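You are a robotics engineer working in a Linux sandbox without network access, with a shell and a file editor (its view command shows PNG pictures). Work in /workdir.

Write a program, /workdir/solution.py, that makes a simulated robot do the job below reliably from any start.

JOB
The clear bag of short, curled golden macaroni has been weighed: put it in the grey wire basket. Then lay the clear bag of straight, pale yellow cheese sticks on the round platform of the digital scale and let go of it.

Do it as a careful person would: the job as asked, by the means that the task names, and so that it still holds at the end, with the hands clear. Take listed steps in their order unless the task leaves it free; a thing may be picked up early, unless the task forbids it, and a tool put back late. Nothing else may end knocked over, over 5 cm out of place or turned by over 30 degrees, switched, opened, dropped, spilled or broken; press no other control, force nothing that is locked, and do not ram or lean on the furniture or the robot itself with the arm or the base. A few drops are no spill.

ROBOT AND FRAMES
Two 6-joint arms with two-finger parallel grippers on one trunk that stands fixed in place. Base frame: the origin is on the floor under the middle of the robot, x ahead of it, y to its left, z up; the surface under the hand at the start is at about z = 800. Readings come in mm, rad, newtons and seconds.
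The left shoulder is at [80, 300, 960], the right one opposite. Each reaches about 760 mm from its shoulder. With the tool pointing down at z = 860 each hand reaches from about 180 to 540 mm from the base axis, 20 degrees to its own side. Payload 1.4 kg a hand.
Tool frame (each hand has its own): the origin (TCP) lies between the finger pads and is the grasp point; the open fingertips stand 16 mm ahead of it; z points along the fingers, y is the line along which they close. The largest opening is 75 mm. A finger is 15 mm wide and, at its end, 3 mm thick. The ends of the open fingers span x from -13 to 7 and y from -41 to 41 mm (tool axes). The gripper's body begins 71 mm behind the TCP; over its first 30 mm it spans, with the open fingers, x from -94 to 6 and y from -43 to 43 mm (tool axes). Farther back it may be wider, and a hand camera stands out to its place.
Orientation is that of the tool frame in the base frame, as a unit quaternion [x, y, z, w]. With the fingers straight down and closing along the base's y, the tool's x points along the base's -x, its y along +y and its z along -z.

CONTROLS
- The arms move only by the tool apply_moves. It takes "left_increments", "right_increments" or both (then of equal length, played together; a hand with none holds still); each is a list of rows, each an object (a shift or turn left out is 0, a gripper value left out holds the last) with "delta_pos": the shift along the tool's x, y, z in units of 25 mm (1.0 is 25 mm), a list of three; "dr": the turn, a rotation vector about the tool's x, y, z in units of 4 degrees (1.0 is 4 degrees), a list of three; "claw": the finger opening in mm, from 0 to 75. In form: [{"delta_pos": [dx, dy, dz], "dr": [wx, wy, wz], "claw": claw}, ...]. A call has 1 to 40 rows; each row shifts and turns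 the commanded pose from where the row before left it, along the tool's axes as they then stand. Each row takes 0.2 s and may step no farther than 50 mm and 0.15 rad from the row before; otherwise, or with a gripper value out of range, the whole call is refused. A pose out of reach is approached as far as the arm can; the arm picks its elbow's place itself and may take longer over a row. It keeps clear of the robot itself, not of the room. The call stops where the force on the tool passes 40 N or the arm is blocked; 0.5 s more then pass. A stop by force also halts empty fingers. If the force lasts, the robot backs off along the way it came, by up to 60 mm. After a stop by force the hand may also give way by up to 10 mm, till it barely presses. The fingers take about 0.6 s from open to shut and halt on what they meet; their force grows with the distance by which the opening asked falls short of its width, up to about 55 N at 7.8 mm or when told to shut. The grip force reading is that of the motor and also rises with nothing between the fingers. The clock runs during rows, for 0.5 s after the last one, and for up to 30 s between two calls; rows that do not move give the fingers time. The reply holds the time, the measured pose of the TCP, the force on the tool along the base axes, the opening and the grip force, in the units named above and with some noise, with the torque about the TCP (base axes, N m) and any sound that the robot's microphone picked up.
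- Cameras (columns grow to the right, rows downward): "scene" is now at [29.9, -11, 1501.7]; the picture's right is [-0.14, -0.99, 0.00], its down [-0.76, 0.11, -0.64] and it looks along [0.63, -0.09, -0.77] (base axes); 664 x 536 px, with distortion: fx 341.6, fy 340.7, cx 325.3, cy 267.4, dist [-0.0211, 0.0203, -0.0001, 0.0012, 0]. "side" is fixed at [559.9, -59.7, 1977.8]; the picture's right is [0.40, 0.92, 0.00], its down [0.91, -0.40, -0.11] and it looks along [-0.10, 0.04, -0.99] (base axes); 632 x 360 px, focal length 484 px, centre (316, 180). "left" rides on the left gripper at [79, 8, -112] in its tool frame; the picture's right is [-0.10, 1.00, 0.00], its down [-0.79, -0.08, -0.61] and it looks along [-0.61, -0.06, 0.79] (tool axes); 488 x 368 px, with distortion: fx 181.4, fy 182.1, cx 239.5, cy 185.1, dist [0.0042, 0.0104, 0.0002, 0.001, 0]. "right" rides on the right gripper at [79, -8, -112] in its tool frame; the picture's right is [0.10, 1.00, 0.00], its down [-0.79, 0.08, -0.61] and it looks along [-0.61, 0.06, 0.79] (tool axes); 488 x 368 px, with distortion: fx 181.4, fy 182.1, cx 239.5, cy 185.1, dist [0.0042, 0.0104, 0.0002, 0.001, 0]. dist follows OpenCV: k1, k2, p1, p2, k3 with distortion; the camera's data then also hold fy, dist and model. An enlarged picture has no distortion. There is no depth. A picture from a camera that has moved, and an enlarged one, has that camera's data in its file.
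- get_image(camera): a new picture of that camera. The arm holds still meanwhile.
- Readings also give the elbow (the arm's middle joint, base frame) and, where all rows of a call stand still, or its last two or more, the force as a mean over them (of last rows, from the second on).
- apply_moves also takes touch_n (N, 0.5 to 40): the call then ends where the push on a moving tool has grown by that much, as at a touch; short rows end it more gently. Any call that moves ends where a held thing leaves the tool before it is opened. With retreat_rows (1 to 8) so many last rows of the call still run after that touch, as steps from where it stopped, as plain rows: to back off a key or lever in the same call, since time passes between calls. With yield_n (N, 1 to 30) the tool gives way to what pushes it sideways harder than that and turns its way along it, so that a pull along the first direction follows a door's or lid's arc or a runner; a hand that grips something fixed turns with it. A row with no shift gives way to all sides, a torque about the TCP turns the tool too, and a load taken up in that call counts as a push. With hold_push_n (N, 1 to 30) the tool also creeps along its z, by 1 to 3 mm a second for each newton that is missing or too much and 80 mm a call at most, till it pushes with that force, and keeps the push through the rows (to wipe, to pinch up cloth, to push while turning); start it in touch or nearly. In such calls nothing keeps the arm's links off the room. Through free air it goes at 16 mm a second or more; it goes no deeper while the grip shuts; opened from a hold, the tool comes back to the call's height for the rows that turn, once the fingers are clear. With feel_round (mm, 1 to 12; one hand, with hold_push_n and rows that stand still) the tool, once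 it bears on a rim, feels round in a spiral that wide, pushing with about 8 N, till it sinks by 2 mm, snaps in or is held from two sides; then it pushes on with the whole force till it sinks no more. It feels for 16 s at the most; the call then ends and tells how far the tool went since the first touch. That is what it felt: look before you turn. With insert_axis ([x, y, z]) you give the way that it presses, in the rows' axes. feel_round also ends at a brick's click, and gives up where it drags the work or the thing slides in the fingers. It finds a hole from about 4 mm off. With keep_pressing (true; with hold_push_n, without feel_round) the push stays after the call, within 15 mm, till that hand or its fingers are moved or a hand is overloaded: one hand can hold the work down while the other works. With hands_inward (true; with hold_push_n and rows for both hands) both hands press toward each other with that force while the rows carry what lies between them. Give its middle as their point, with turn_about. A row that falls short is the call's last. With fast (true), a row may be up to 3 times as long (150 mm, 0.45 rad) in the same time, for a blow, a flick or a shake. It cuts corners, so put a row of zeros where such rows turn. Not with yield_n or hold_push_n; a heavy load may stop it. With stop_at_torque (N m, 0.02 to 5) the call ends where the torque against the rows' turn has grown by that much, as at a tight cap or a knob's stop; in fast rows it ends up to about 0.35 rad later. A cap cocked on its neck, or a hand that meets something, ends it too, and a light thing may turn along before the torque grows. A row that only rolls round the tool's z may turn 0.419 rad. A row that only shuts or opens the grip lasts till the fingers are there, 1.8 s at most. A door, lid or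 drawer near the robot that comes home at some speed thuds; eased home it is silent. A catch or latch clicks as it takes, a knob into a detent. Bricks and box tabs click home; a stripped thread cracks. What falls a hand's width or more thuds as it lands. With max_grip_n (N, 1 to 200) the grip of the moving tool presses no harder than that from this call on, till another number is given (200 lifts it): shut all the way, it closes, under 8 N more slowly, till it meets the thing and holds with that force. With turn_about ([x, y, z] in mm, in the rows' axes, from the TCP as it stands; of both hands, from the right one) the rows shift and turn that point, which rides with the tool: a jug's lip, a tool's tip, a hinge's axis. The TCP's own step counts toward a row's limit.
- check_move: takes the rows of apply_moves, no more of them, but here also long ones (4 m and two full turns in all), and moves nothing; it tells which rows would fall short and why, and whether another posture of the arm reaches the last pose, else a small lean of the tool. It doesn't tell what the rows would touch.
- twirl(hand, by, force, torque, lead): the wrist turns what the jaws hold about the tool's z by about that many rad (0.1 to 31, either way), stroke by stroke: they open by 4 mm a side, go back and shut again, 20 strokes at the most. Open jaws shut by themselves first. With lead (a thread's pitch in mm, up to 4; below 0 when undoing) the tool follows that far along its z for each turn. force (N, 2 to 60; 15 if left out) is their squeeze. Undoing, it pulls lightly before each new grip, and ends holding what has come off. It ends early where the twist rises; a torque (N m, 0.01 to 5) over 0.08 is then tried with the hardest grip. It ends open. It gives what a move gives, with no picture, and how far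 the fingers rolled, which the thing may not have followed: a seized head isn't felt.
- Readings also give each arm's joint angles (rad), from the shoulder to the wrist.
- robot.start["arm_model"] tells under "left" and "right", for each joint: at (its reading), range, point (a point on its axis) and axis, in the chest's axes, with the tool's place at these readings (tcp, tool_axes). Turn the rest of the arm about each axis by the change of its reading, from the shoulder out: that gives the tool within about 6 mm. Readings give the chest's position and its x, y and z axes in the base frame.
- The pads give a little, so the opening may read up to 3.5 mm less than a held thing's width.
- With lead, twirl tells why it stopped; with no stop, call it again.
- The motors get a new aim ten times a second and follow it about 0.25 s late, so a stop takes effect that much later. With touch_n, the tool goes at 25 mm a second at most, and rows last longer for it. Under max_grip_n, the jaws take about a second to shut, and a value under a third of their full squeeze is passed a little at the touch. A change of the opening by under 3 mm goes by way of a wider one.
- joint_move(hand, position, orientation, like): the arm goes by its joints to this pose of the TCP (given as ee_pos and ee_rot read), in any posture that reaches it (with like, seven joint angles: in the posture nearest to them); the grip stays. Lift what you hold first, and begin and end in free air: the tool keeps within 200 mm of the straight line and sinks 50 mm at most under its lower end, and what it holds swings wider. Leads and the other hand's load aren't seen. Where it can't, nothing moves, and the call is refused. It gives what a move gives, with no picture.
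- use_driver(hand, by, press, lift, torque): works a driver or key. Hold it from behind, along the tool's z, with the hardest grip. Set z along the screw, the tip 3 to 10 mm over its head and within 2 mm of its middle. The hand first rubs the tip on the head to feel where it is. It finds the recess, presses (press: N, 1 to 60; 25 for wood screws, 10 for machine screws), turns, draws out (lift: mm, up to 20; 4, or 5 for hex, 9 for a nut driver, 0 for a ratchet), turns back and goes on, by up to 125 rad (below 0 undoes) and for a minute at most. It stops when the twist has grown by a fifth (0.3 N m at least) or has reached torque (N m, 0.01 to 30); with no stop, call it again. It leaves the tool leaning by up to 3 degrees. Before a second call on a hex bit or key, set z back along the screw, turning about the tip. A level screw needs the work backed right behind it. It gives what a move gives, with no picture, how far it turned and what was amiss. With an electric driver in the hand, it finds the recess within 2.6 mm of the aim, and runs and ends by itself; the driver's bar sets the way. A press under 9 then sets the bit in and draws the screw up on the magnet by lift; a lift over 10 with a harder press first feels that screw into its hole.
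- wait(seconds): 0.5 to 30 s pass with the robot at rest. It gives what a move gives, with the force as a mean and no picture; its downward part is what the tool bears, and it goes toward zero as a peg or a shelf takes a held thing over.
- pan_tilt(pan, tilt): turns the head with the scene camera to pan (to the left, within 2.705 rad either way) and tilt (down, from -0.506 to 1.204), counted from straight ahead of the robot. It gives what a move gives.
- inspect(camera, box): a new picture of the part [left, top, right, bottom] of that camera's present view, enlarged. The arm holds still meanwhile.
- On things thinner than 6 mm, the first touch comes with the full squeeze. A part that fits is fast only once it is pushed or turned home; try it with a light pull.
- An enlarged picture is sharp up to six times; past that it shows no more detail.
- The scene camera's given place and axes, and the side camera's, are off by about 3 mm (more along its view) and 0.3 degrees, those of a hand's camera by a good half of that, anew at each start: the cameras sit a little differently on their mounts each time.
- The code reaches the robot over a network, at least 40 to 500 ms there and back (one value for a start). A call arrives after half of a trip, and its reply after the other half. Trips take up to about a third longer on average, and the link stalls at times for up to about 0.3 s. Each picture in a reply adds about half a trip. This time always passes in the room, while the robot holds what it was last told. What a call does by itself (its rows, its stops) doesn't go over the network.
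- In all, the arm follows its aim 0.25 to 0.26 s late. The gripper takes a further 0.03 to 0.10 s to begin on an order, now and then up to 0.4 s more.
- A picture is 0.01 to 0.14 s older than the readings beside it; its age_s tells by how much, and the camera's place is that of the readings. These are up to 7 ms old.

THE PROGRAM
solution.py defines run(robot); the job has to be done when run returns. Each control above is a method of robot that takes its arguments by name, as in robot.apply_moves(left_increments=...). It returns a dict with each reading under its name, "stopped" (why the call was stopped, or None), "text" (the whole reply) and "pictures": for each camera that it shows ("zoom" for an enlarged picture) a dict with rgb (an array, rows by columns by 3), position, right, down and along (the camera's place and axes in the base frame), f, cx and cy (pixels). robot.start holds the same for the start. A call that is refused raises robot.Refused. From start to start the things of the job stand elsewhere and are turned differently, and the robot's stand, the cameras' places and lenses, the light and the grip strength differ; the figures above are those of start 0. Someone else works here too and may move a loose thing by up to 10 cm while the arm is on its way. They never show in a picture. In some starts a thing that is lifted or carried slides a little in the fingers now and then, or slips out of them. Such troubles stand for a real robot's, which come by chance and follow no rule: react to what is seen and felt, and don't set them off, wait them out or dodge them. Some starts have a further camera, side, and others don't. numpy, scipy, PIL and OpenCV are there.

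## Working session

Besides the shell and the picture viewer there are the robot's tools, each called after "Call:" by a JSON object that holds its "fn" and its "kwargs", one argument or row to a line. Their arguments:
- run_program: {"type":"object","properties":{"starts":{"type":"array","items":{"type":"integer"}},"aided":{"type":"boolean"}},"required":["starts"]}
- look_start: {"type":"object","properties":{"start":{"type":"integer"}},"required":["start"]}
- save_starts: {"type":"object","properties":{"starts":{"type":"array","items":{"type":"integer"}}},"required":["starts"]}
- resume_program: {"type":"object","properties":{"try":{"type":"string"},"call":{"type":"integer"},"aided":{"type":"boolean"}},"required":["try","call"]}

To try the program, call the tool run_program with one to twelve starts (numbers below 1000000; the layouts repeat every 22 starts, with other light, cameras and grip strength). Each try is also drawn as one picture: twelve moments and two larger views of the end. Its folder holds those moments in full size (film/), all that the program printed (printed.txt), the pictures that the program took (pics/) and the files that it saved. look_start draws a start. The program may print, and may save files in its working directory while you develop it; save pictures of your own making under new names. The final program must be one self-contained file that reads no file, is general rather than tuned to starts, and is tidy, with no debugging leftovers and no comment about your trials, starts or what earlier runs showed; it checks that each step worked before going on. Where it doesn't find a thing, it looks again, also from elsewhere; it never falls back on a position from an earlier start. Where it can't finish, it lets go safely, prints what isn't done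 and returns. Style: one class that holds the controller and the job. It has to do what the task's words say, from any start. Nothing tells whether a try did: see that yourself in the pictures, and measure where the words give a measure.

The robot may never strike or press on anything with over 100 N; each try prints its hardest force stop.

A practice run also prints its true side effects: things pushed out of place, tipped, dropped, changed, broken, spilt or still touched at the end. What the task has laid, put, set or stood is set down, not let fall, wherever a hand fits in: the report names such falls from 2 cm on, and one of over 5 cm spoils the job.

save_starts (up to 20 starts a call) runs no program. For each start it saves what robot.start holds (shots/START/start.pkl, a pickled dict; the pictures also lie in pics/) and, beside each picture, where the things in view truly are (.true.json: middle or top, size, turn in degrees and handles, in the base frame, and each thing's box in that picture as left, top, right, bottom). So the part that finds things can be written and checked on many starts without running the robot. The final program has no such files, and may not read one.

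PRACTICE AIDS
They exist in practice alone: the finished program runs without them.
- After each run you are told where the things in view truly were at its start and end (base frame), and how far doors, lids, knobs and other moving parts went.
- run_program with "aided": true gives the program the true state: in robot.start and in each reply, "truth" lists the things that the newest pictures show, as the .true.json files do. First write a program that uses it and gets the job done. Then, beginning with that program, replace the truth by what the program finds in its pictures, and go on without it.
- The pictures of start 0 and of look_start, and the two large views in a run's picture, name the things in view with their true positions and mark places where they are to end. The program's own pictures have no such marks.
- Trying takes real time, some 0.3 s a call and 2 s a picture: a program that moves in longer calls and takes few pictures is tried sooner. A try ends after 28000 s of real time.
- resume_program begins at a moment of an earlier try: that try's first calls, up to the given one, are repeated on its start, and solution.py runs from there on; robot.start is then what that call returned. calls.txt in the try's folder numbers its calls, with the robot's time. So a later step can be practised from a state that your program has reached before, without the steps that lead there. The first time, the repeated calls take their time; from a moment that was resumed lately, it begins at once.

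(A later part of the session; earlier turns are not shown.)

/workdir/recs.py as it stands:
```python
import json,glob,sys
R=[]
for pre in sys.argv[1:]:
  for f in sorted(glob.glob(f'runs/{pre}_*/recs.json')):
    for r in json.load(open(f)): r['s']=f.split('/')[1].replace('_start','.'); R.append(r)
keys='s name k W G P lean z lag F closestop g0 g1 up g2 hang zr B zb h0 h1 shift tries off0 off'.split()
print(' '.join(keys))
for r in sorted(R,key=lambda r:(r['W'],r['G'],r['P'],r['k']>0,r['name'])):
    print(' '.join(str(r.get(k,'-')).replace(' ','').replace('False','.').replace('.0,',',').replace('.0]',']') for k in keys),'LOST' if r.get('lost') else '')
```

Call:
{"fn": "run_program", "kwargs": {
  "starts": [10,3,2,4,5,6,7,8,9,11],
  "aided": true
}}

```text
start 10: the program ran to its end; ended at 242 s after 162 calls; force stops 0; side effects: none; picture: runs/017_start10/film.png
truly, at the start (base frame, mm): macaroni snack bag middle [615.0, 59.0, 851.0], turned -90.0 degrees; delivery basket middle [560.0, -180.0, 875.0], turned 0.0 degrees; cheese stick bag middle [567.0, 238.0, 813.0], turned -92.0 degrees; round scale platform middle [600.0, 50.0, 831.0], turned -90.0 degrees; power key middle [500.0, 31.0, 826.0], slid to -0.0 (shut 0.0, open 2.0); digital scale middle [570.0, 50.0, 814.0], turned -90.0 degrees; tare key middle [500.0, 8.0, 826.0], slid to -0.0 (shut 0.0, open 2.0); round flowered jar middle [619.0, -568.0, 886.0], turned 110.0 degrees; see-through lid middle [713.0, -391.0, 806.0], turned -42.0 degrees; bucket lid middle [622.0, -572.0, 981.0], turned -90.0 degrees
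truly, at the end (base frame, mm): macaroni snack bag middle [603.0, -179.0, 818.0]; delivery basket middle [560.0, -180.0, 875.0], turned 0.0 degrees; cheese stick bag middle [610.0, 49.0, 845.0]; round scale platform middle [602.0, 50.0, 831.0], turned -93.0 degrees; bucket lid middle [622.0, -572.0, 981.0], turned -90.0 degrees; round flowered jar middle [619.0, -568.0, 886.0], turned 110.0 degrees
truly, parts that move: power key slides from 0 (shut) to 2 (open) mm: -0 at the start, -0 to -0 on the way, -0 at the end; tare key slides from 0 (shut) to 2 (open) mm: -0 at the start, -0 to -0 on the way, -0 at the end; tape roll turns from 0 (shut) to 360 (open) degrees: 0 at the start, 0 to 0 on the way, 0 at the end

start 3: the program ran to its end; ended at 227 s after 158 calls; force stops 0; side effects: macaroni bag was dropped, not set down; macaroni snack bag was let fall 7 cm into its place; picture: runs/017_start3/film.png
truly, at the start (base frame, mm): macaroni snack bag middle [565.0, 59.0, 851.0], turned -90.0 degrees; delivery basket middle [510.0, -180.0, 875.0], turned 0.0 degrees; cheese stick bag middle [502.0, 362.0, 813.0], turned 42.0 degrees; round scale platform middle [550.0, 50.0, 831.0], turned -90.0 degrees; round flowered jar middle [569.0, -568.0, 886.0], turned 110.0 degrees; bucket lid middle [572.0, -572.0, 981.0], turned -90.0 degrees; power key middle [450.0, 31.0, 826.0], slid to -0.0 (shut 0.0, open 2.0); digital scale middle [520.0, 50.0, 814.0], turned -90.0 degrees; see-through lid middle [663.0, -391.0, 806.0], turned -42.0 degrees; tare key middle [450.0, 8.0, 826.0], slid to -0.0 (shut 0.0, open 2.0); spiral cracker middle [771.0, -347.0, 878.0], turned -118.0 degrees; spiral cracker middle [778.0, -375.0, 870.0],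 turned -113.0 degrees; snack label middle [765.0, 147.0, 809.0], turned -80.0 degrees; spiral cracker middle [784.0, -362.0, 899.0], turned -104.0 degrees; spiral cracker middle [789.0, -399.0, 893.0], turned 24.0 degrees; spiral cracker middle [787.0, -373.0, 844.0], turned 129.0 degrees
truly, at the end (base frame, mm): macaroni snack bag middle [510.0, -165.0, 817.0]; delivery basket middle [510.0, -180.0, 875.0], turned 0.0 degrees; cheese stick bag middle [549.0, 66.0, 854.0]; round scale platform middle [550.0, 50.0, 831.0], turned -88.0 degrees; bucket lid middle [572.0, -572.0, 981.0], turned -90.0 degrees; round flowered jar middle [569.0, -568.0, 886.0], turned 110.0 degrees; see-through lid middle [663.0, -391.0, 806.0], turned -42.0 degrees
truly, parts that move: power key slides from 0 (shut) to 2 (open) mm: -0 at the start, -0 to -0 on the way, -0 at the end; tare key slides from 0 (shut) to 2 (open) mm: -0 at the start, -0 to -0 on the way, -0 at the end; tape roll turns from 0 (shut) to 360 (open) degrees: 0 at the start, 0 to 0 on the way, 0 at the end; second bag cabinet drawer slides from 0 (shut) to 455 (open) mm: 0 at the start, 0 to 0 on the way, 0 at the end

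start 2: the program ran to its end; ended at 248 s after 138 calls; force stops 0; side effects: none; picture: runs/017_start2/film.png
truly, at the start (base frame, mm): macaroni snack bag middle [565.0, 9.0, 851.0], turned -90.0 degrees; delivery basket middle [510.0, -230.0, 875.0], turned 0.0 degrees; cheese stick bag middle [518.0, 264.0, 813.0], turned -12.0 degrees; round scale platform middle [550.0, 0.0, 831.0], turned -90.0 degrees; tare key middle [450.0, -42.0, 826.0], slid to -0.0 (shut 0.0, open 2.0); power key middle [450.0, -19.0, 826.0], slid to -0.0 (shut 0.0, open 2.0); digital scale middle [520.0, 0.0, 814.0], turned -90.0 degrees; spiral cracker middle [711.0, -215.0, 816.0], turned -80.0 degrees; spiral cracker middle [733.0, -212.0, 823.0], turned 29.0 degrees; see-through lid middle [663.0, -441.0, 806.0], turned -42.0 degrees; spiral cracker middle [758.0, -261.0, 816.0], turned -5.0 degrees; spiral cracker middle [762.0, -235.0, 821.0], turned -20.0 degrees; spiral cracker middle [762.0, -211.0, 816.0], turned 10.0 degrees; spiral cracker middle [786.0, -229.0, 827.0], turned 5.0 degrees; zip bag bundle middle [797.0, -259.0, 806.0], turned -91.0 degrees; spiral cracker middle [771.0, -397.0, 878.0], turned -118.0 degrees
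truly, at the end (base frame, mm): macaroni snack bag middle [528.0, -235.0, 819.0]; delivery basket middle [510.0, -230.0, 875.0], turned 0.0 degrees; cheese stick bag middle [566.0, 14.0, 846.0]; round scale platform middle [550.0, -1.0, 831.0], turned -94.0 degrees; bucket lid middle [572.0, -622.0, 981.0], turned -90.0 degrees; round flowered jar middle [569.0, -618.0, 886.0], turned 110.0 degrees; see-through lid middle [663.0, -441.0, 806.0], turned -42.0 degrees
truly, parts that move: tare key slides from 0 (shut) to 2 (open) mm: -0 at the start, -0 to -0 on the way, -0 at the end; power key slides from 0 (shut) to 2 (open) mm: -0 at the start, -0 to -0 on the way, -0 at the end; tape roll turns from 0 (shut) to 360 (open) degrees: 0 at the start, 0 to 0 on the way, 0 at the end; second bag cabinet drawer slides from 0 (shut) to 455 (open) mm: 0 at the start, 0 to 0 on the way, 0 at the end

start 4: the program ran to its end; ended at 243 s after 156 calls; force stops 0; side effects: macaroni bag was dropped, not set down; macaroni snack bag was let fall 17 cm into its place; picture: runs/017_start4/film.png
truly, at the start (base frame, mm): macaroni snack bag middle [515.0, 9.0, 851.0], turned -90.0 degrees; delivery basket middle [460.0, -230.0, 875.0], turned 0.0 degrees; cheese stick bag middle [503.0, 233.0, 813.0], turned 52.0 degrees; round scale platform middle [500.0, 0.0, 831.0], turned -90.0 degrees; tare key middle [400.0, -42.0, 826.0], slid to -0.0 (shut 0.0, open 2.0); power key middle [400.0, -19.0, 826.0], slid to -0.0 (shut 0.0, open 2.0); digital scale middle [470.0, 0.0, 814.0], turned -90.0 degrees; spiral cracker middle [661.0, -215.0, 816.0], turned -80.0 degrees; spiral cracker middle [683.0, -212.0, 823.0], turned 29.0 degrees;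 see-through lid middle [613.0, -441.0, 806.0], turned -42.0 degrees; spiral cracker middle [708.0, -261.0, 816.0], turned -5.0 degrees; spiral cracker middle [712.0, -235.0, 821.0], turned -20.0 degrees; spiral cracker middle [712.0, -211.0, 816.0], turned 10.0 degrees; spiral cracker middle [736.0, -229.0, 827.0], turned 5.0 degrees; zip bag bundle middle [747.0, -259.0, 806.0], turned -91.0 degrees; spiral cracker middle [755.0, -226.0, 821.0], turned -70.0 degrees
truly, at the end (base frame, mm): macaroni snack bag middle [457.0, -255.0, 817.0]; delivery basket middle [460.0, -230.0, 875.0], turned 0.0 degrees; cheese stick bag middle [489.0, 9.0, 853.0]; round scale platform middle [501.0, 0.0, 831.0], turned -89.0 degrees; bucket lid middle [522.0, -622.0, 981.0], turned -90.0 degrees; round flowered jar middle [519.0, -618.0, 886.0], turned 110.0 degrees; see-through lid middle [613.0, -441.0, 806.0], turned -42.0 degrees
truly, parts that move: tare key slides from 0 (shut) to 2 (open) mm: -0 at the start, -0 to -0 on the way, -0 at the end; power key slides from 0 (shut) to 2 (open) mm: -0 at the start, -0 to -0 on the way, -0 at the end; tape roll turns from 0 (shut) to 360 (open) degrees: 0 at the start, 0 to 0 on the way, 0 at the end

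start 5: the program ran to its end; ended at 39 s after 22 calls; force stops 0; side effects: macaroni bag was dropped, not set down; macaroni snack bag was let fall 15 cm into its place; picture: runs/017_start5/film.png
truly, at the start (base frame, mm): macaroni snack bag middle [565.0, 9.0, 851.0], turned -90.0 degrees; delivery basket middle [510.0, -230.0, 875.0], turned 0.0 degrees; cheese stick bag middle [588.0, 212.0, 813.0], turned -130.0 degrees; round scale platform middle [550.0, 0.0, 831.0], turned -90.0 degrees; tare key middle [450.0, -42.0, 826.0], slid to -0.0 (shut 0.0, open 2.0); power key middle [450.0, -19.0, 826.0], slid to -0.0 (shut 0.0, open 2.0); digital scale middle [520.0, 0.0, 814.0], turned -90.0 degrees; spiral cracker middle [711.0, -215.0, 816.0], turned -80.0 degrees; spiral cracker middle [733.0, -212.0, 823.0], turned 29.0 degrees; see-through lid middle [663.0, -441.0, 806.0], turned -42.0 degrees; spiral cracker middle [758.0, -261.0, 816.0], turned -5.0 degrees; spiral cracker middle [762.0, -235.0, 821.0], turned -20.0 degrees; spiral cracker middle [762.0, -211.0, 816.0], turned 10.0 degrees; spiral cracker middle [786.0, -229.0, 827.0], turned 5.0 degrees; zip bag bundle middle [797.0, -259.0, 806.0], turned -91.0 degrees; spiral cracker middle [771.0, -397.0, 878.0], turned -118.0 degrees
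truly, at the end (base frame, mm): macaroni snack bag middle [508.0, -227.0, 846.0]; delivery basket middle [530.0, -173.0, 875.0], turned -2.0 degrees; cheese stick bag middle [588.0, 212.0, 813.0], turned -130.0 degrees; round scale platform middle [549.0, 1.0, 831.0], turned -89.0 degrees; bucket lid middle [572.0, -622.0, 981.0], turned -90.0 degrees; round flowered jar middle [569.0, -618.0, 886.0], turned 110.0 degrees; see-through lid middle [663.0, -441.0, 806.0], turned -42.0 degrees
truly, parts that move: tare key slides from 0 (shut) to 2 (open) mm: -0 at the start, -0 to -0 on the way, -0 at the end; power key slides from 0 (shut) to 2 (open) mm: -0 at the start, -0 to -0 on the way, -0 at the end; tape roll turns from 0 (shut) to 360 (open) degrees: 0 at the start, 0 to 0 on the way, 0 at the end
the bag lies out of reach

start 6: the program crashed; ended at 51 s after 30 calls; force stops 0; side effects: macaroni bag was dropped, not set down; macaroni snack bag was let fall 18 cm into its place; picture: runs/017_start6/film.png
truly, at the start (base frame, mm): macaroni snack bag middle [615.0, 9.0, 851.0], turned -90.0 degrees; delivery basket middle [561.0, -230.0, 875.0], turned 0.0 degrees; cheese stick bag middle [596.0, 169.0, 813.0], turned 10.0 degrees; round scale platform middle [600.0, 0.0, 831.0], turned -90.0 degrees; tare key middle [500.0, -42.0, 826.0], slid to -0.0 (shut 0.0, open 2.0); power key middle [500.0, -19.0, 826.0], slid to -0.0 (shut 0.0, open 2.0); digital scale middle [570.0, 0.0, 814.0], turned -90.0 degrees; see-through lid middle [713.0, -441.0, 806.0], turned -42.0 degrees; round flowered jar middle [619.0, -618.0, 886.0], turned 110.0 degrees
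truly, at the end (base frame, mm): macaroni snack bag middle [591.0, -234.0, 818.0]; delivery basket middle [561.0, -230.0, 875.0], turned 0.0 degrees; cheese stick bag middle [596.0, 169.0, 813.0], turned 10.0 degrees; round scale platform middle [600.0, -1.0, 831.0], turned -91.0 degrees; spiral cracker middle [761.0, -215.0, 816.0], turned -80.0 degrees; spiral cracker middle [783.0, -212.0, 823.0], turned 29.0 degrees; tare key middle [500.0, -42.0, 826.0], slid to -0.0 (shut 0.0, open 2.0); power key middle [500.0, -19.0, 826.0], slid to -0.0 (shut 0.0, open 2.0); spiral cracker middle [812.0, -235.0, 821.0], turned -20.0 degrees; spiral cracker middle [808.0, -261.0, 816.0], turned -5.0 degrees; spiral cracker middle [812.0, -211.0, 816.0], turned 10.0 degrees; digital scale middle [570.0, 0.0, 814.0], turned -90.0 degrees; spiral cracker middle [821.0, -397.0, 878.0], turned -118.0 degrees; spiral cracker middle [836.0, -229.0, 827.0], turned 5.0 degrees; spiral cracker middle [851.0, -363.0, 890.0], turned 90.0 degrees; see-through lid middle [713.0, -441.0, 806.0], turned -42.0 degrees
truly, parts that move: tare key slides from 0 (shut) to 2 (open) mm: -0 at the start, -0 to -0 on the way, -0 at the end; power key slides from 0 (shut) to 2 (open) mm: -0 at the start, -0 to -0 on the way, -0 at the end; tape roll turns from 0 (shut) to 360 (open) degrees: 0 at the start, 0 to 0 on the way, 0 at the end
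Traceback (most recent call last):
  File "solution.py", line 662, in run
    try: j.run()
         ~~~~~^^
  File "solution.py", line 732, in run
    n+=bool(s.cycle(name,k))
            ~~~~~~~^^^^^^^^
  File "solution.py", line 722, in cycle
    s.rise(hand,way,way[0,2],14)
    ~~~~~~^^^^^^^^^^^^^^^^^^^^^^
  File "solution.py", line 276, in rise
    return self.follow(hand, upward[(upward[:, 2] > self.pose[hand][2]) & (upward[:, 2] <= height + 1)], step)
           ~~~~~~~~~~~^^^^^^^^^^^^^^^^^^^^^^^^^^^^^^^^^^^^^^^^^^^^^^^^^^^^^^^^^^^^^^^^^^^^^^^^^^^^^^^^^^^^^^^^
  File "solution.py", line 206, in follow
    self.command[hand], self.pose[hand] = (place, axes), poses[-1].copy()
                                                         ~~~~~^^^^
IndexError: index -1 is out of bounds for axis 0 with size 0

start 7: the program ran to its end; ended at 288 s after 184 calls; force stops 0; side effects: none; picture: runs/017_start7/film.png
truly, at the start (base frame, mm): macaroni snack bag middle [565.0, 9.0, 851.0], turned -90.0 degrees; delivery basket middle [510.0, -230.0, 875.0], turned 0.0 degrees; cheese stick bag middle [514.0, 293.0, 813.0], turned -24.0 degrees; round scale platform middle [550.0, 0.0, 831.0], turned -90.0 degrees; tare key middle [450.0, -42.0, 826.0], slid to -0.0 (shut 0.0, open 2.0); power key middle [450.0, -19.0, 826.0], slid to -0.0 (shut 0.0, open 2.0); digital scale middle [520.0, 0.0, 814.0], turned -90.0 degrees; spiral cracker middle [711.0, -215.0, 816.0], turned -80.0 degrees; spiral cracker middle [733.0, -212.0, 823.0], turned 29.0 degrees; see-through lid middle [663.0, -441.0, 806.0], turned -42.0 degrees; spiral cracker middle [758.0, -261.0, 816.0], turned -5.0 degrees; spiral cracker middle [762.0, -235.0, 821.0], turned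 -20.0 degrees; spiral cracker middle [762.0, -211.0, 816.0], turned 10.0 degrees; spiral cracker middle [786.0, -229.0, 827.0], turned 5.0 degrees; zip bag bundle middle [797.0, -259.0, 806.0], turned -91.0 degrees; spiral cracker middle [771.0, -397.0, 878.0], turned -118.0 degrees
truly, at the end (base frame, mm): macaroni snack bag middle [512.0, -257.0, 819.0]; delivery basket middle [507.0, -248.0, 875.0], turned 0.0 degrees; cheese stick bag middle [563.0, 7.0, 848.0]; round scale platform middle [551.0, -1.0, 831.0], turned -84.0 degrees; bucket lid middle [572.0, -622.0, 981.0], turned -90.0 degrees; round flowered jar middle [569.0, -618.0, 886.0], turned 110.0 degrees; see-through lid middle [663.0, -441.0, 806.0], turned -42.0 degrees
truly, parts that move: tare key slides from 0 (shut) to 2 (open) mm: -0 at the start, -0 to -0 on the way, -0 at the end; power key slides from 0 (shut) to 2 (open) mm: -0 at the start, -0 to -0 on the way, -0 at the end; tape roll turns from 0 (shut) to 360 (open) degrees: 0 at the start, 0 to 0 on the way, 0 at the end; second bag cabinet drawer slides from 0 (shut) to 455 (open) mm: 0 at the start, 0 to 0 on the way, 0 at the end

start 8: the program ran to its end; ended at 321 s after 179 calls; force stops 0; side effects: macaroni bag was dropped, not set down; macaroni snack bag was let fall 16 cm into its place; picture: runs/017_start8/film.png
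truly, at the start (base frame, mm): macaroni snack bag middle [565.0, 9.0, 851.0], turned -90.0 degrees; delivery basket middle [510.0, -230.0, 875.0], turned 0.0 degrees; cheese stick bag middle [512.0, 246.0, 813.0], turned -55.0 degrees; round scale platform middle [550.0, 0.0, 831.0], turned -90.0 degrees; tare key middle [450.0, -42.0, 826.0], slid to -0.0 (shut 0.0, open 2.0); power key middle [450.0, -19.0, 826.0], slid to -0.0 (shut 0.0, open 2.0); digital scale middle [520.0, 0.0, 814.0], turned -90.0 degrees; spiral cracker middle [711.0, -215.0, 816.0], turned -80.0 degrees; spiral cracker middle [733.0, -212.0, 823.0], turned 29.0 degrees; see-through lid middle [663.0, -441.0, 806.0], turned -42.0 degrees; spiral cracker middle [758.0, -261.0, 816.0], turned -5.0 degrees; spiral cracker middle [762.0, -235.0, 821.0], turned -20.0 degrees; spiral cracker middle [762.0, -211.0, 816.0], turned 10.0 degrees; cracker crumb middle [745.0, -376.0, 803.0], turned -90.0 degrees; spiral cracker middle [786.0, -229.0, 827.0], turned 5.0 degrees; zip bag bundle middle [797.0, -259.0, 806.0], turned -91.0 degrees
truly, at the end (base frame, mm): macaroni snack bag middle [505.0, -239.0, 817.0]; delivery basket middle [510.0, -230.0, 875.0], turned 0.0 degrees; cheese stick bag middle [564.0, 3.0, 845.0]; round scale platform middle [550.0, 0.0, 831.0], turned -92.0 degrees; bucket lid middle [572.0, -622.0, 981.0], turned -90.0 degrees; round flowered jar middle [569.0, -618.0, 886.0], turned 110.0 degrees; see-through lid middle [663.0, -441.0, 806.0], turned -42.0 degrees
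truly, parts that move: tare key slides from 0 (shut) to 2 (open) mm: -0 at the start, -0 to -0 on the way, -0 at the end; power key slides from 0 (shut) to 2 (open) mm: -0 at the start, -0 to -0 on the way, -0 at the end; tape roll turns from 0 (shut) to 360 (open) degrees: 0 at the start, 0 to 0 on the way, 0 at the end; second bag cabinet drawer slides from 0 (shut) to 455 (open) mm: 0 at the start, 0 to 0 on the way, 0 at the end

start 9: the program crashed; ended at 144 s after 102 calls; force stops 0; side effects: stick bag was dropped, not set down; cheese stick bag was let fall 7 cm into its place; picture: runs/017_start9/film.png
truly, at the start (base frame, mm): macaroni snack bag middle [615.0, 9.0, 851.0], turned -90.0 degrees; delivery basket middle [560.0, -230.0, 875.0], turned 0.0 degrees; cheese stick bag middle [660.0, 212.0, 813.0], turned -70.0 degrees; round scale platform middle [600.0, 0.0, 831.0], turned -90.0 degrees; tare key middle [500.0, -42.0, 826.0], slid to -0.0 (shut 0.0, open 2.0); power key middle [500.0, -19.0, 826.0], slid to -0.0 (shut 0.0, open 2.0); digital scale middle [570.0, 0.0, 814.0], turned -90.0 degrees; see-through lid middle [713.0, -441.0, 806.0], turned -42.0 degrees; round flowered jar middle [619.0, -618.0, 886.0], turned 110.0 degrees
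truly, at the end (base frame, mm): macaroni snack bag middle [597.0, -229.0, 818.0]; delivery basket middle [561.0, -230.0, 875.0], turned 0.0 degrees; cheese stick bag middle [629.0, -1.0, 848.0]; round scale platform middle [600.0, 0.0, 831.0], turned -91.0 degrees; digital scale middle [570.0, 0.0, 814.0], turned -90.0 degrees; power key middle [500.0, -19.0, 826.0], slid to -0.0 (shut 0.0, open 2.0); tare key middle [500.0, -42.0, 826.0], slid to -0.0 (shut 0.0, open 2.0); label bowl middle [822.0, 93.0, 822.0], turned -90.0 degrees; snack label middle [815.0, 97.0, 809.0], turned -80.0 degrees; snack label middle [826.0, 91.0, 810.0], turned -112.0 degrees; label backing middle [826.0, 91.0, 810.0], turned -112.0 degrees; spiral cracker middle [761.0, -215.0, 816.0], turned -80.0 degrees; tape dispenser middle [873.0, -6.0, 822.0], turned -86.0 degrees; spiral cracker middle [783.0, -212.0, 823.0], turned 29.0 degrees; tape roll middle [888.0, -5.0, 833.0], turned to 0.0 degrees (shut 0.0, open 360.0); spiral cracker middle [812.0, -211.0, 816.0], turned 10.0 degrees
truly, parts that move: tare key slides from 0 (shut) to 2 (open) mm: -0 at the start, -0 to -0 on the way, -0 at the end; power key slides from 0 (shut) to 2 (open) mm: -0 at the start, -0 to -0 on the way, -0 at the end; tape roll turns from 0 (shut) to 360 (open) degrees: 0 at the start, 0 to 0 on the way, 0 at the end
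Traceback (most recent call last):
  File "solution.py", line 662, in run
    try: j.run()
         ~~~~~^^
  File "solution.py", line 732, in run
    n+=bool(s.cycle(name,k))
            ~~~~~~~^^^^^^^^
  File "solution.py", line 722, in cycle
    s.rise(hand,way,way[0,2],14)
    ~~~~~~^^^^^^^^^^^^^^^^^^^^^^
  File "solution.py", line 276, in rise
    return self.follow(hand, upward[(upward[:, 2] > self.pose[hand][2]) & (upward[:, 2] <= height + 1)], step)
           ~~~~~~~~~~~^^^^^^^^^^^^^^^^^^^^^^^^^^^^^^^^^^^^^^^^^^^^^^^^^^^^^^^^^^^^^^^^^^^^^^^^^^^^^^^^^^^^^^^^
  File "solution.py", line 206, in follow
    self.command[hand], self.pose[hand] = (place, axes), poses[-1].copy()
                                                         ~~~~~^^^^
IndexError: index -1 is out of bounds for axis 0 with size 0

start 11: the program ran to its end; ended at 204 s after 145 calls; force stops 0; side effects: none; picture: runs/017_start11/film.png
truly, at the start (base frame, mm): macaroni snack bag middle [565.0, 9.0, 851.0], turned -90.0 degrees; delivery basket middle [510.0, -230.0, 875.0], turned 0.0 degrees; cheese stick bag middle [503.0, 180.0, 813.0], turned 101.0 degrees; round scale platform middle [550.0, 0.0, 831.0], turned -90.0 degrees; tare key middle [450.0, -42.0, 826.0], slid to -0.0 (shut 0.0, open 2.0); power key middle [450.0, -19.0, 826.0], slid to -0.0 (shut 0.0, open 2.0); digital scale middle [520.0, 0.0, 814.0], turned -90.0 degrees; spiral cracker middle [711.0, -215.0, 816.0], turned -80.0 degrees; spiral cracker middle [733.0, -212.0, 823.0], turned 29.0 degrees; see-through lid middle [663.0, -441.0, 806.0], turned -42.0 degrees; spiral cracker middle [758.0, -261.0, 816.0], turned -5.0 degrees; spiral cracker middle [762.0, -235.0, 821.0],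 turned -20.0 degrees; spiral cracker middle [762.0, -211.0, 816.0], turned 10.0 degrees; spiral cracker middle [786.0, -229.0, 827.0], turned 5.0 degrees; zip bag bundle middle [797.0, -259.0, 806.0], turned -91.0 degrees; spiral cracker middle [771.0, -397.0, 878.0], turned -118.0 degrees
truly, at the end (base frame, mm): macaroni snack bag middle [517.0, -225.0, 818.0]; delivery basket middle [510.0, -230.0, 875.0], turned 0.0 degrees; cheese stick bag middle [540.0, 16.0, 847.0]; round scale platform middle [550.0, -1.0, 831.0], turned -90.0 degrees; bucket lid middle [572.0, -622.0, 981.0], turned -90.0 degrees; round flowered jar middle [569.0, -618.0, 886.0], turned 110.0 degrees; see-through lid middle [663.0, -441.0, 806.0], turned -42.0 degrees
truly, parts that move: tare key slides from 0 (shut) to 2 (open) mm: -0 at the start, -0 to -0 on the way, -0 at the end; power key slides from 0 (shut) to 2 (open) mm: -0 at the start, -0 to -0 on the way, -0 at the end; tape roll turns from 0 (shut) to 360 (open) degrees: 0 at the start, 0 to 0 on the way, 0 at the end
```

```bash
cd /workdir && python recs.py 017
```

```text
s name k W G P lean z lag F closestop g0 g1 up g2 hang zr B zb h0 h1 shift tries off0 off
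017.7 chee 0 50 14 8 0 14 19 9 . 0.0 0.0 13 - - - - - - - - - - - 
017.4 maca 0 50 14 8 20 16 35 12 . 4.8 2.2 40 2.0 15 23 20 8 14 13 10 [14] - - 
017.5 maca 0 50 14 8 30 68 38 9 . 0.8 0.9 25 0.0 195 - - - - - - - - - LOST
017.6 maca 0 50 14 8 36 29 41 11 . 3.7 0.9 23 0.2 30 222 12 8 13 13 0 [13] - - 
017.10 chee 1 50 14 8 32 11 44 8 . 12.3 8.8 28 8.5 11 14 20 12 16 9 0 [9] [8,-5] [8,-5] 
017.2 chee 1 50 14 8 28 14 26 8 . 7.9 5.1 31 5.1 16 19 20 15 21 10 3 [10] [10,9] [13,10] 
017.10 maca 1 50 14 8 22 21 26 9 . 13.6 0.3 14 - - - - - - - - - - - 
017.3 maca 1 50 14 8 0 18 23 10 . 9.5 3.5 37 0.0 216 - - - - - - - - - LOST
017.3 maca 2 50 14 8 0 18 30 9 . 5.8 2.0 37 2.0 13 23 20 5 11 11 15 [12] - - 
017.4 maca 1 50 14 8 0 18 23 9 . 7.1 2.2 38 0.0 209 - - - - - - - - - LOST
017.4 maca 2 50 14 8 0 18 30 12 . 9.6 0.4 41 0.5 -2 18 12 8 12 11 4 [12] - - 
017.11 chee 0 50 30 8 4 21 26 8 . 2.3 2.3 34 1.9 8 17 20 16 25 13 11 [12] [-19,-1] [-15,9] 
017.8 chee 0 50 30 8 0 19 24 8 . 0.8 0.2 25 0.1 9 20 12 6 25 11 12 [11] [21,-6] [15,14] 
017.9 chee 0 50 30 8 28 16 49 11 . 6.2 5.1 35 1.7 7 95 12 2 12 12 0 [12] - - 
017.10 maca 0 50 30 8 42 23 49 10 . 1.8 0.5 29 1.3 31 32 12 10 22 14 10 [13] - - 
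017.7 maca 0 50 30 8 28 22 41 10 . 1.3 0.0 35 0.0 44 16 20 14 44 44 0 [44,44,44,44,44,44] - - 
017.8 maca 0 50 30 8 28 24 36 9 . 0.2 0.2 37 0.2 182 - - - - - - - - - LOST
017.9 maca 0 50 30 8 38 23 49 10 . 0.4 0.6 35 0.8 16 26 12 14 21 14 9 [14] - - 
017.11 chee 1 50 30 8 24 14 40 10 . 2.3 3.4 43 3.4 9 18 12 9 18 13 13 [12] [-17,1] [-11,13] 
017.8 chee 1 50 30 8 22 14 40 10 . 2.9 3.9 31 4.1 16 18 12 10 18 9 5 [9] [18,-7] [18,-2] 
017.11 maca 1 50 30 8 0 17 22 10 . 2.7 1.6 45 1.8 21 25 12 12 15 13 2 [13] - - 
017.2 maca 1 50 30 8 0 18 23 9 . 2.6 2.7 38 1.7 19 30 12 13 30 15 7 [14] - - 
017.7 maca 1 50 30 8 26 20 32 10 . 3.1 3.0 41 2.6 12 27 20 10 26 15 7 [14] - - 
017.8 maca 3 50 30 8 0 19 24 9 . 2.2 2.1 36 2.1 12 24 12 9 18 12 2 [12] - - 
017.9 maca 1 50 30 8 20 19 38 9 . 4.7 4.3 33 4.4 15 23 20 17 26 13 8 [13] - - 
017.2 chee 0 75 14 8 0 18 23 8 . 15.4 10.7 28 8.2 12 20 12 10 22 14 22 [10] [7,-3] [25,22] 
017.4 chee 0 75 14 8 0 18 23 8 . 16.7 9.2 40 6.0 17 29 20 17 27 8 28 [8] [-4,20] [6,46] 
017.11 maca 0 75 14 8 28 30 28 10 . 3.7 5.4 29 4.1 30 25 20 21 27 12 5 [12] - - 
017.2 maca 0 75 14 8 30 20 38 8 . 24.7 20.3 45 16.5 11 25 20 13 29 14 14 [14] - - 
017.3 maca 0 75 14 8 34 21 47 10 . 14.6 3.6 35 3.8 19 28 20 18 26 13 6 [13] - - 
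017.7 chee 2 75 14 8 26 20 32 10 . 11.6 9.2 38 9.2 18 23 12 12 20 12 1 [12] [13,11] [12,9] 
017.8 maca 1 75 14 8 26 22 34 9 . 14.6 2.4 26 2.5 208 - - - - - - - - - LOST
017.8 maca 2 75 14 8 0 17 22 9 . 18.4 3.0 38 0.0 18 24 20 16 26 14 13 [14] - - 
017.10 chee 0 75 30 8 6 18 30 10 . 7.3 7.3 25 7.2 2 17 20 10 25 12 12 [12] [11,-12] [13,-20] 
017.3 chee 0 75 30 8 0 16 28 11 . 6.4 5.8 38 5.8 15 26 20 18 28 10 3 [10] [-7,19] [-9,21] 
017.3 chee 1 75 30 8 20 21 33 8 . 8.4 8.0 44 7.0 11 25 12 12 30 20 4 [18] [-2,12] [0,18] 
017.4 chee 1 75 30 8 16 18 30 10 . 8.8 7.1 35 7.1 16 25 20 17 28 18 4 [17] [-15,12] [-14,9] 
017.7 chee 1 75 30 8 0 16 28 13 . 5.6 5.3 26 4.9 20 30 12 7 19 9 6 [9] [19,19] [24,24] 
017.10 maca 2 75 30 8 22 19 45 7 . 7.7 4.4 44 4.0 16 33 20 11 13 13 1 [13] - - 
```

```bash
cd /workdir && grep -v "find_bags\|best_frame" runs/017_start5/detail.txt | cut -c1-170 | head -42; grep -B3 -A1 "T deli" runs/017_start7/detail.txt | cut -c1-170 | tail -22; for s in 0 12 26; do grep -B2 "T deli" runs/008_start$s/detail.txt | cut -c1-140 | tail -n +3 | head -8; done
```

```text
      T maca [565.   9. 851.] -90.0 
      T deli [ 510. -230.  875.] 0.0 
      T chee [588. 212. 813.] -130.0 
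      T digi [520.   0. 814.] -90.0 
1 pan_tilt _run_code/turn_head
2 get_image _run_code/turn_head
3 [4] park/travel l p[ 300.9  420.5 1036.7] e[ 0.9  0.5 -0.3] ori[20. 10.  0.] F[5 2 4] gap 75.1 gf 0.1   
4 [8] park/travel r p[ 301.5 -422.9 1035.4] e[ 1.5 -2.9 -1.6] ori[-20.  10.   0.] F[ 3 -1  2] gap 75.0 gf 0.1   
5 inspect survey/look
    > plan_descent None
    > plan_descent [ 509.  -226.  1037.     1.9   20.     0. ] [ 509.  -226.   821.     1.9    0.     0. ] room 29
    > plan_descent [548.3   6.5 966.   32.1  36.    0. ] [548.3   6.5 852.   32.1  30.    0. ] room 30
6 [13] cycle/set_grip r p[ 301.  -423.  1035.5] e[ 1.  -3.  -1.5] ori[-20.  10.   0.] F[1 0 2] gap 50.0 gf 0.1   
7 [17] cycle/travel r p[550.4   3.2 971.4] e[ 2.1 -3.3  5.4] ori[32.1 36.   0. ] F[-12  -8  -5] gap 50.0 gf 0.2   
      T deli [ 532. -180.  875.] 0.0 
8 inspect still_there/look
    > still_there True
9 [19] g/touch_down r p[552.1   6.8 907.3] e[ 3.8  0.3 27.3] ori[32.1 30.   0. ] F[10  5 11] gap 50.0 gf 0.0   
10 [20] g/touch_down r p[551.5   6.4 905.3] e[ 5.   0.  32.3] ori[32.1 28.8  0. ] F[-8 -4  5] gap 50.0 gf 0.0   
11 [21] g/touch_down r p[551.5   6.3 903.9] e[ 6.6 -0.1 37.9] ori[32.1 27.9  0. ] F[ 0 -2  9] gap 50.0 gf 0.0   
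    > touch_down False
12 [26] _run_code/cycle r p[548.4   5.2 876.8] e[ 3.5 -1.2 10.8] ori[32.1 27.9  0. ] F[-5 -5  0] gap 0.8 gf 19.2   
      T deli [ 530. -173.  875.] -2.0 
13 [27] cycle/rise r p[550.3   3.1 892.8] e[ 2.  -3.4  2.8] ori[32.1 30.   0. ] F[-7 -4 -2] gap 0.9 gf 19.5   
      T maca [559.   9. 861.]  lowcorner 841 top 881
14 get_image cycle/snap
    > plan_descent [ 509.  -226.  1037.     1.9   20.     0. ] [ 509.  -226.   821.     1.9    0.     0. ] room 29
15 [31] cycle/travel r p[ 508.8 -227.  1040.7] e[-0.2 -1.   3.7] ori[ 1.9 20.   0. ] F[2 0 2] gap 0.0 gf 10.4   
      T maca [ 513. -230.  996.]  lowcorner 931 top 1057
16 inspect place_has_moved/look
    > place_has_moved True
    > plan_descent [ 542.8 -169.6 1037.     0.6   30.     0. ] [ 542.8 -169.6  821.     0.6   10.     0. ] room 28
17 [33] cycle/travel r p[ 508.8 -226.9 1040.7] e[-34.  -57.3   3.7] ori[ 0.6 30.   0. ] F[0 0 1] gap 0.0 gf 2.5 stopped in row 1 (right hand): the held thing left the too
      T maca [ 509. -229.  846.]  lowcorner 810 top 914
18 inspect place_has_moved/look
    > place_has_moved False
19 get_image cycle/snap
20 [36] cycle/set_grip r p[ 508.8 -226.7 1040.7] e[0.  0.2 0. ] ori[ 1.9 20.   0. ] F[3 1 3] gap 75.1 gf 0.0   
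21 [39] park/travel r p[ 302.  -421.6 1035.1] e[ 2.  -1.6 -1.9] ori[-20.  10.   0.] F[ 2 -1  0] gap 75.1 gf 0.0   
22 inspect survey/look
    > plan_descent [ 541.9 -169.6 1037.     0.6   30.     0. ] [ 541.9 -169.6  821.     0.6   10.     0. ] room 28
    > plan_descent None
      T maca [565.   9. 851.] -90.0 
      T deli [ 510. -230.  875.] 0.0 
      T chee [514. 293. 813.] -24.0 
--
    > place_has_moved False
24 get_image cycle/snap
25 [44] g/touch_down r p[ 508.3 -232.   852.3] e[ 0.3 -1.   3.3] ori[1.3 0.  0. ] F[-1  1  1] gap 0.0 gf 42.3   
      T deli [ 507. -248.  875.] 0.0 
26 [45] g/touch_down r p[ 508.3 -231.3  845. ] e[ 0.4 -0.8  3. ] ori[ 1.3 -0.2  0. ] F[2 0 1] gap 0.0 gf 42.3   
--
6 [9] pick_up/set_grip r p[ 301.  -418.6 1037.8] e[1.  1.4 0.8] ori[-20.  10.   0.] F[ 2 -1  1] gap 75.3 gf 0.1   
7 [13] pick_up/travel r p[550.7  54.  971.1] e[ 2.1 -2.1  5.1] ori[28.5 42.   0. ] F[-5 -5 -2] gap 75.3 gf 0.0   
      T deli [ 469. -232.  875.] 0.0 
--
6 [9] pick_up/set_grip r p[ 297.2 -420.5 1037.8] e[-2.8 -0.5  0.8] ori[-20.  10.   0.] F[-1  0 -1] gap 75.0 gf 0.1   
7 [13] pick_up/travel r p[605.9  -2.3 970. ] e[ 2.2 -4.8  4. ] ori[29.1 46.   0. ] F[7 4 4] gap 75.0 gf 0.1   
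      T deli [ 517. -290.  875.] 0.0 
--
6 [11] pick_up/set_grip r p[ 300.1 -420.2 1037.1] e[ 0.1 -0.2  0.1] ori[-20.  10.   0.] F[ 2 -1  1] gap 74.9 gf 0.1   
7 [15] pick_up/travel r p[499.6  10.7 970. ] e[-1.4 -1.3  4. ] ori[35.3 28.   0. ] F[-10  -7  -4] gap 74.9 gf 0.2   
      T deli [ 434. -214.  875.] 0.0 
--
33 [56] let_go/set_grip r p[ 435.2 -201.3  830.7] e[1.2 4.7 5.9] ori[-0.9  0.   0. ] F[2 1 1] gap 75.0 gf 0.0   
      T maca [ 439. -238.  820.]  lowcorner 809 top 843
      T deli [ 434. -228.  875.] 0.0 
```

View /workdir/start0/pics/000_scene.png

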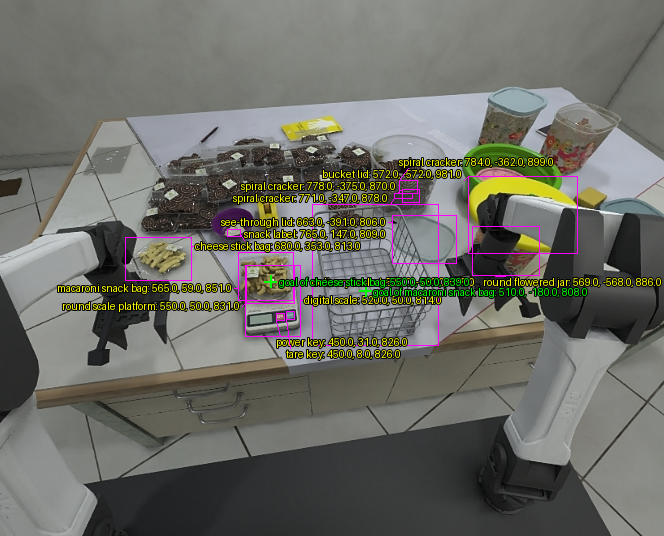

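```bash
cd /workdir && sed -n 32,52p runs/017_start7/detail.txt | cut -c1-190; python - <<'EOF'
import pickle,numpy as np
L=pickle.load(open('/workdir/runs/017_start7/log.pkl','rb'))
for e in L[:8]:
    print(e['n'],e['cam'],e['tag'],[(t['name'][:4],t['centre']) for t in e['truth'] or [] if t['name'][:4] in('deli','maca')])
EOF
```

```text
    > touch_down True
19 [33] _run_code/cycle r p[554.    3.3 860.1] e[ 9.6  5.7 43.1] ori[31.7 25.8  0. ] F[-5 -2 11] gap 1.3 gf 26.1   
      T maca [565.   5. 851.]  lowcorner 835 top 880
20 [36] cycle/rise r p[546.5   0.3 892.4] e[-0.4 -0.1  2.4] ori[31.7 28.   0. ] F[-9 -6 -3] gap 0.0 gf 51.2   
      T maca [559.   2. 871.]  lowcorner 843 top 918
21 get_image cycle/snap
    > plan_descent [ 508.  -231.  1037.     1.3   20.     0. ] [ 508.  -231.   821.     1.3    0.     0. ] room 30
22 [38] cycle/travel r p[545.9   0.2 893.4] e[  37.9  231.2 -143.6] ori[ 1.3 20.   0. ] F[2 2 0] gap 0.0 gf 42.4 stopped in row 1 (right hand): the held thing left the tool; the commanded po
      T maca [557.  -1. 850.]  lowcorner 838 top 875
23 inspect place_has_moved/look
    > best_frame (array([ 508., -232.,    0.]), 0.22)
    > place_has_moved False
24 get_image cycle/snap
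25 [44] g/touch_down r p[ 508.3 -232.   852.3] e[ 0.3 -1.   3.3] ori[1.3 0.  0. ] F[-1  1  1] gap 0.0 gf 42.3   
      T deli [ 507. -248.  875.] 0.0 
26 [45] g/touch_down r p[ 508.3 -231.3  845. ] e[ 0.4 -0.8  3. ] ori[ 1.3 -0.2  0. ] F[2 0 1] gap 0.0 gf 42.3   
27 [46] g/touch_down r p[ 508.4 -230.9  838.3] e[ 0.7 -0.6  3.3] ori[ 1.3 -0.3  0. ] F[3 0 1] gap 0.0 gf 42.1   
28 [48] g/touch_down r p[ 509.2 -230.5  832.9] e[ 1.7 -0.1  4.9] ori[ 1.3 -0.6  0. ] F[1 0 1] gap 0.0 gf 42.6   
29 [49] g/touch_down r p[ 509.3 -230.9  827. ] e[ 2.4 -0.3  6. ] ori[ 1.3 -0.7  0. ] F[1 0 2] gap 0.0 gf 42.2   
30 [50] g/touch_down r p[ 508.3 -229.9  820.8] e[2.  0.8 6.8] ori[ 1.3 -0.8  0. ] F[-3  0  3] gap 0.0 gf 42.2   
31 [51] g/touch_down r p[ 508.7 -231.1  820.7] e[ 2.6  0.2 13.7] ori[ 1.3 -0.9  0. ] F[10  2  6] gap 0.0 gf 42.2   
2 scene _run_code/turn_head [('maca', [565.0, 9.0, 851.0]), ('deli', [510.0, -230.0, 875.0])]
5 zoom survey/look [('maca', [565.0, 9.0, 851.0]), ('deli', [510.0, -230.0, 875.0])]
8 zoom still_there/look [('maca', [565.0, 9.0, 851.0]), ('deli', [510.0, -230.0, 875.0])]
21 right cycle/snap [('maca', [559.0, 2.0, 871.0]), ('deli', [510.0, -230.0, 875.0])]
23 zoom place_has_moved/look [('maca', [557.0, -1.0, 849.0]), ('deli', [510.0, -230.0, 875.0])]
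24 right cycle/snap [('maca', [556.0, -2.0, 849.0]), ('deli', [510.0, -230.0, 875.0])]
33 right cycle/snap [('maca', [556.0, -2.0, 849.0]), ('deli', [507.0, -248.0, 875.0])]
35 right cycle/snap [('maca', [556.0, -2.0, 849.0]), ('deli', [507.0, -248.0, 875.0])]
```

```bash
cd /workdir && tail -24 runs/017_start9/detail.txt | cut -c1-190; echo; grep -n -B9 -A3 "left the too" runs/017_start3/detail.txt | cut -c1-170 | head -30; grep -h -A3 "left the too" runs/017_start4/detail.txt runs/017_start8/detail.txt| cut -c1-170
```

```text
88 [127] g/touch_down l p[636.7 207.3 816.4] e[23.2 -1.5 42.4] ori[-9.2 23.1  0. ] F[-11   2   7] gap 50.2 gf 0.0   
89 [128] g/touch_down l p[637.4 206.9 815.6] e[24.6 -2.2 48.6] ori[-9.2 23.   0. ] F[-2  1 11] gap 50.2 gf 0.1   
    > touch_down True
90 [131] _run_code/cycle l p[639.9 201.  816.1] e[27.1 -8.1 49.1] ori[-9.2 23.   0. ] F[-1  0 11] gap 6.2 gf 36.5   
      T chee [657. 202. 813.]  lowcorner 813 top 829
91 [134] cycle/rise l p[626.8 205.8 841.8] e[ -4.   -2.1 -12.2] ori[-9.2 28.   0. ] F[ 0 -1 -2] gap 5.1 gf 26.9   
      T chee [642. 208. 835.]  lowcorner 831 top 854
92 get_image cycle/snap
    > plan_descent [595.8   6.5 926.  -28.7  40.    0. ] [595.8   6.5 852.  -28.7  36.    0. ] room 43
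93 [138] cycle/travel l p[592.3   6.4 929.2] e[-3.5 -0.1  3.2] ori[-28.7  40.    0. ] F[-14   8  -4] gap 1.7 gf 29.5   
      T chee [608.   6. 926.]  lowcorner 899 top 972
94 inspect place_has_moved/look
    > best_frame (array([603.,   2.,   0.]), 0.86)
    > place_has_moved False
95 get_image cycle/snap
96 [139] g/touch_down l p[593.7   5.5 931. ] e[-2.1 -1.  51. ] ori[-28.7  36.    0. ] F[0 0 1] gap 0.0 gf 39.9 stopped in row 1 (left hand): the held thing left the tool; the commanded pose 
      T chee [628.  -2. 850.]  lowcorner 848 top 866
    > touch_down False
97 [140] cycle/lift l p[594.4   6.9 933. ] e[ -1.4   0.4 -10. ] ori[-28.7  42.    0. ] F[14 -8  3] gap 0.0 gf 40.2   
98 get_image cycle/snap
99 [142] cycle/set_grip l p[593.8   6.4 934.4] e[-2.  -0.1 -8.6] ori[-28.7  42.    0. ] F[0 0 0] gap 74.9 gf 0.1   
100 get_image cycle/snap
101 [144] cycle/lift l p[594.9   4.7 963.8] e[-0.9 -1.8 -9.2] ori[-28.7  44.    0. ] F[ 8 -4  0] gap 74.9 gf 0.1   
102 get_image cycle/snap

81-48 [73] g/touch_down r p[ 501.3 -187.4  827.9] e[-0.2  0.7 13.9] ori[ 6.9 -0.5  0. ] F[-1  0  4] gap 50.4 gf 0.0   
82-49 [74] g/touch_down r p[ 500.5 -187.7  824.4] e[-0.7  0.2 17.4] ori[ 6.9 -0.6  0. ] F[6 2 7] gap 50.3 gf 0.1   
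83-50 [75] g/touch_down r p[ 500.1 -187.4  822.8] e[-1.2  0.1 22.8] ori[ 6.9 -0.6  0. ] F[ 5  2 10] gap 50.3 gf 0.1   
84-    > touch_down True
85-51 [80] _run_code/cycle r p[ 501.2 -187.4  825.8] e[-0.1  0.1 25.8] ori[ 6.9 -0.6  0. ] F[-1 -1  9] gap 9.5 gf 10.4   
86-52 [83] cycle/rise r p[ 501.3 -187.9  858.5] e[ 0.6 -0.9 -1.8] ori[6.9 0.  0. ] F[ 0  0 -1] gap 3.5 gf 11.6   
87-      T maca [ 511. -186.  842.]  lowcorner 828 top 867
88-53 get_image cycle/snap
89-    > plan_descent [ 505.  -182.  1037.    -0.2   22.     0. ] [ 505.  -182.   821.    -0.2    0.     0. ] room 32
90:54 [85] cycle/travel r p[ 504.8 -184.2 1034.1] e[-0.2 -2.2 -2.9] ori[-0.2 22.   0. ] F[0 0 1] gap 0.0 gf 34.5 stopped in row 7 (right hand): the held thing left the to
91-      T maca [ 516. -196.  818.]  lowcorner 810 top 838
92-55 inspect place_has_moved/look
93-    > best_frame (array([ 506., -183.,    0.]), 0.51)
--
132-      T maca [ 516. -176.  833.]  lowcorner 821 top 863
133-79 [123] g/touch_down r p[ 503.4 -180.6  841.4] e[-2.2  1.8 -0.6] ori[-0.2 -0.1  0. ] F[-12  -3  -1] gap 2.2 gf 14.9   
134-80 [125] g/touch_down r p[ 506.7 -180.6  835.9] e[0.2 2.5 0.9] ori[-0.2  0.   0. ] F[2 1 0] gap 0.4 gf 51.2   
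135-      T maca [ 514. -180.  817.]  lowcorner 813 top 843
136-81 [126] g/touch_down r p[ 506.5 -182.2  833.1] e[0.9 1.6 5.1] ori[-0.2 -0.1  0. ] F[9 2 5] gap 0.0 gf 39.8   
137-82 [127] g/touch_down r p[ 504.6 -183.6  830.4] e[-0.2  0.1  9.4] ori[-0.2 -0.3  0. ] F[-2  0  4] gap 0.0 gf 39.9   
138-83 [128] g/touch_down r p[ 503.5 -183.7  829.1] e[-1.6 -0.8 15.1] ori[-0.2 -0.5  0. ] F[ 1 -1  5] gap 0.0 gf 40.1   
139-84 [129] g/touch_down r p[ 503.  -184.   827.7] e[-2.8 -1.9 20.7] ori[-0.2 -0.5  0. ] F[-6 -3  7] gap 0.0 gf 39.8   
140-    > touch_down True
141:85 [130] cycle/lift r p[ 502.8 -185.3  832.8] e[ -2.2  -3.3 -14.9] ori[-0.2  0.   0. ] F[8 2 2] gap 0.0 gf 39.7 stopped in row 5 (right hand): the held thing left the
142-86 get_image cycle/snap
143-87 [132] cycle/set_grip r p[ 502.7 -186.4  833.1] e[-0.1 -1.1  0.3] ori[-0.2  0.   0. ] F[-6 -1  0] gap 75.2 gf 0.0   
144-      T maca [ 510. -165.  816.]  lowcorner 813 top 839
31 [51] cycle/lift r p[ 465.  -226.3  836.7] e[  3.    1.7 -11.6] ori[2.6 0.  0. ] F[3 1 2] gap 0.0 gf 45.5 stopped in row 5 (right hand): the held thing left the tool; t
32 get_image cycle/snap
33 [53] cycle/set_grip r p[ 463.8 -227.   834.6] e[-1.2 -0.7 -2.1] ori[2.6 0.  0. ] F[0 1 1] gap 74.8 gf 0.0   
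      T maca [ 464. -238.  818.]  lowcorner 809 top 850
--
54 [92] cycle/travel r p[ 463.  -230.3 1027.1] e[ 1.  -1.3 -9.9] ori[ 2.5 16.   0. ] F[ 0 -1 -1] gap 0.0 gf 45.7 stopped in row 7 (right hand): the held thing left the to
      T maca [ 468. -252.  819.]  lowcorner 810 top 844
55 inspect place_has_moved/look
    > best_frame (array([ 462., -229.,    0.]), 0.48)
--
21 [40] cycle/travel r p[ 543.9    4.6 1029.6] e[ 38.9 227.6  -7.4] ori[ 2.3 20.   0. ] F[-2  0 -1] gap 0.2 gf 46.1 stopped in row 7 (right hand): the held thing left the
      T maca [548.   3. 848.]  lowcorner 838 top 881
22 inspect place_has_moved/look
    > best_frame (array([ 387., -166.,    0.]), 0.19)
```

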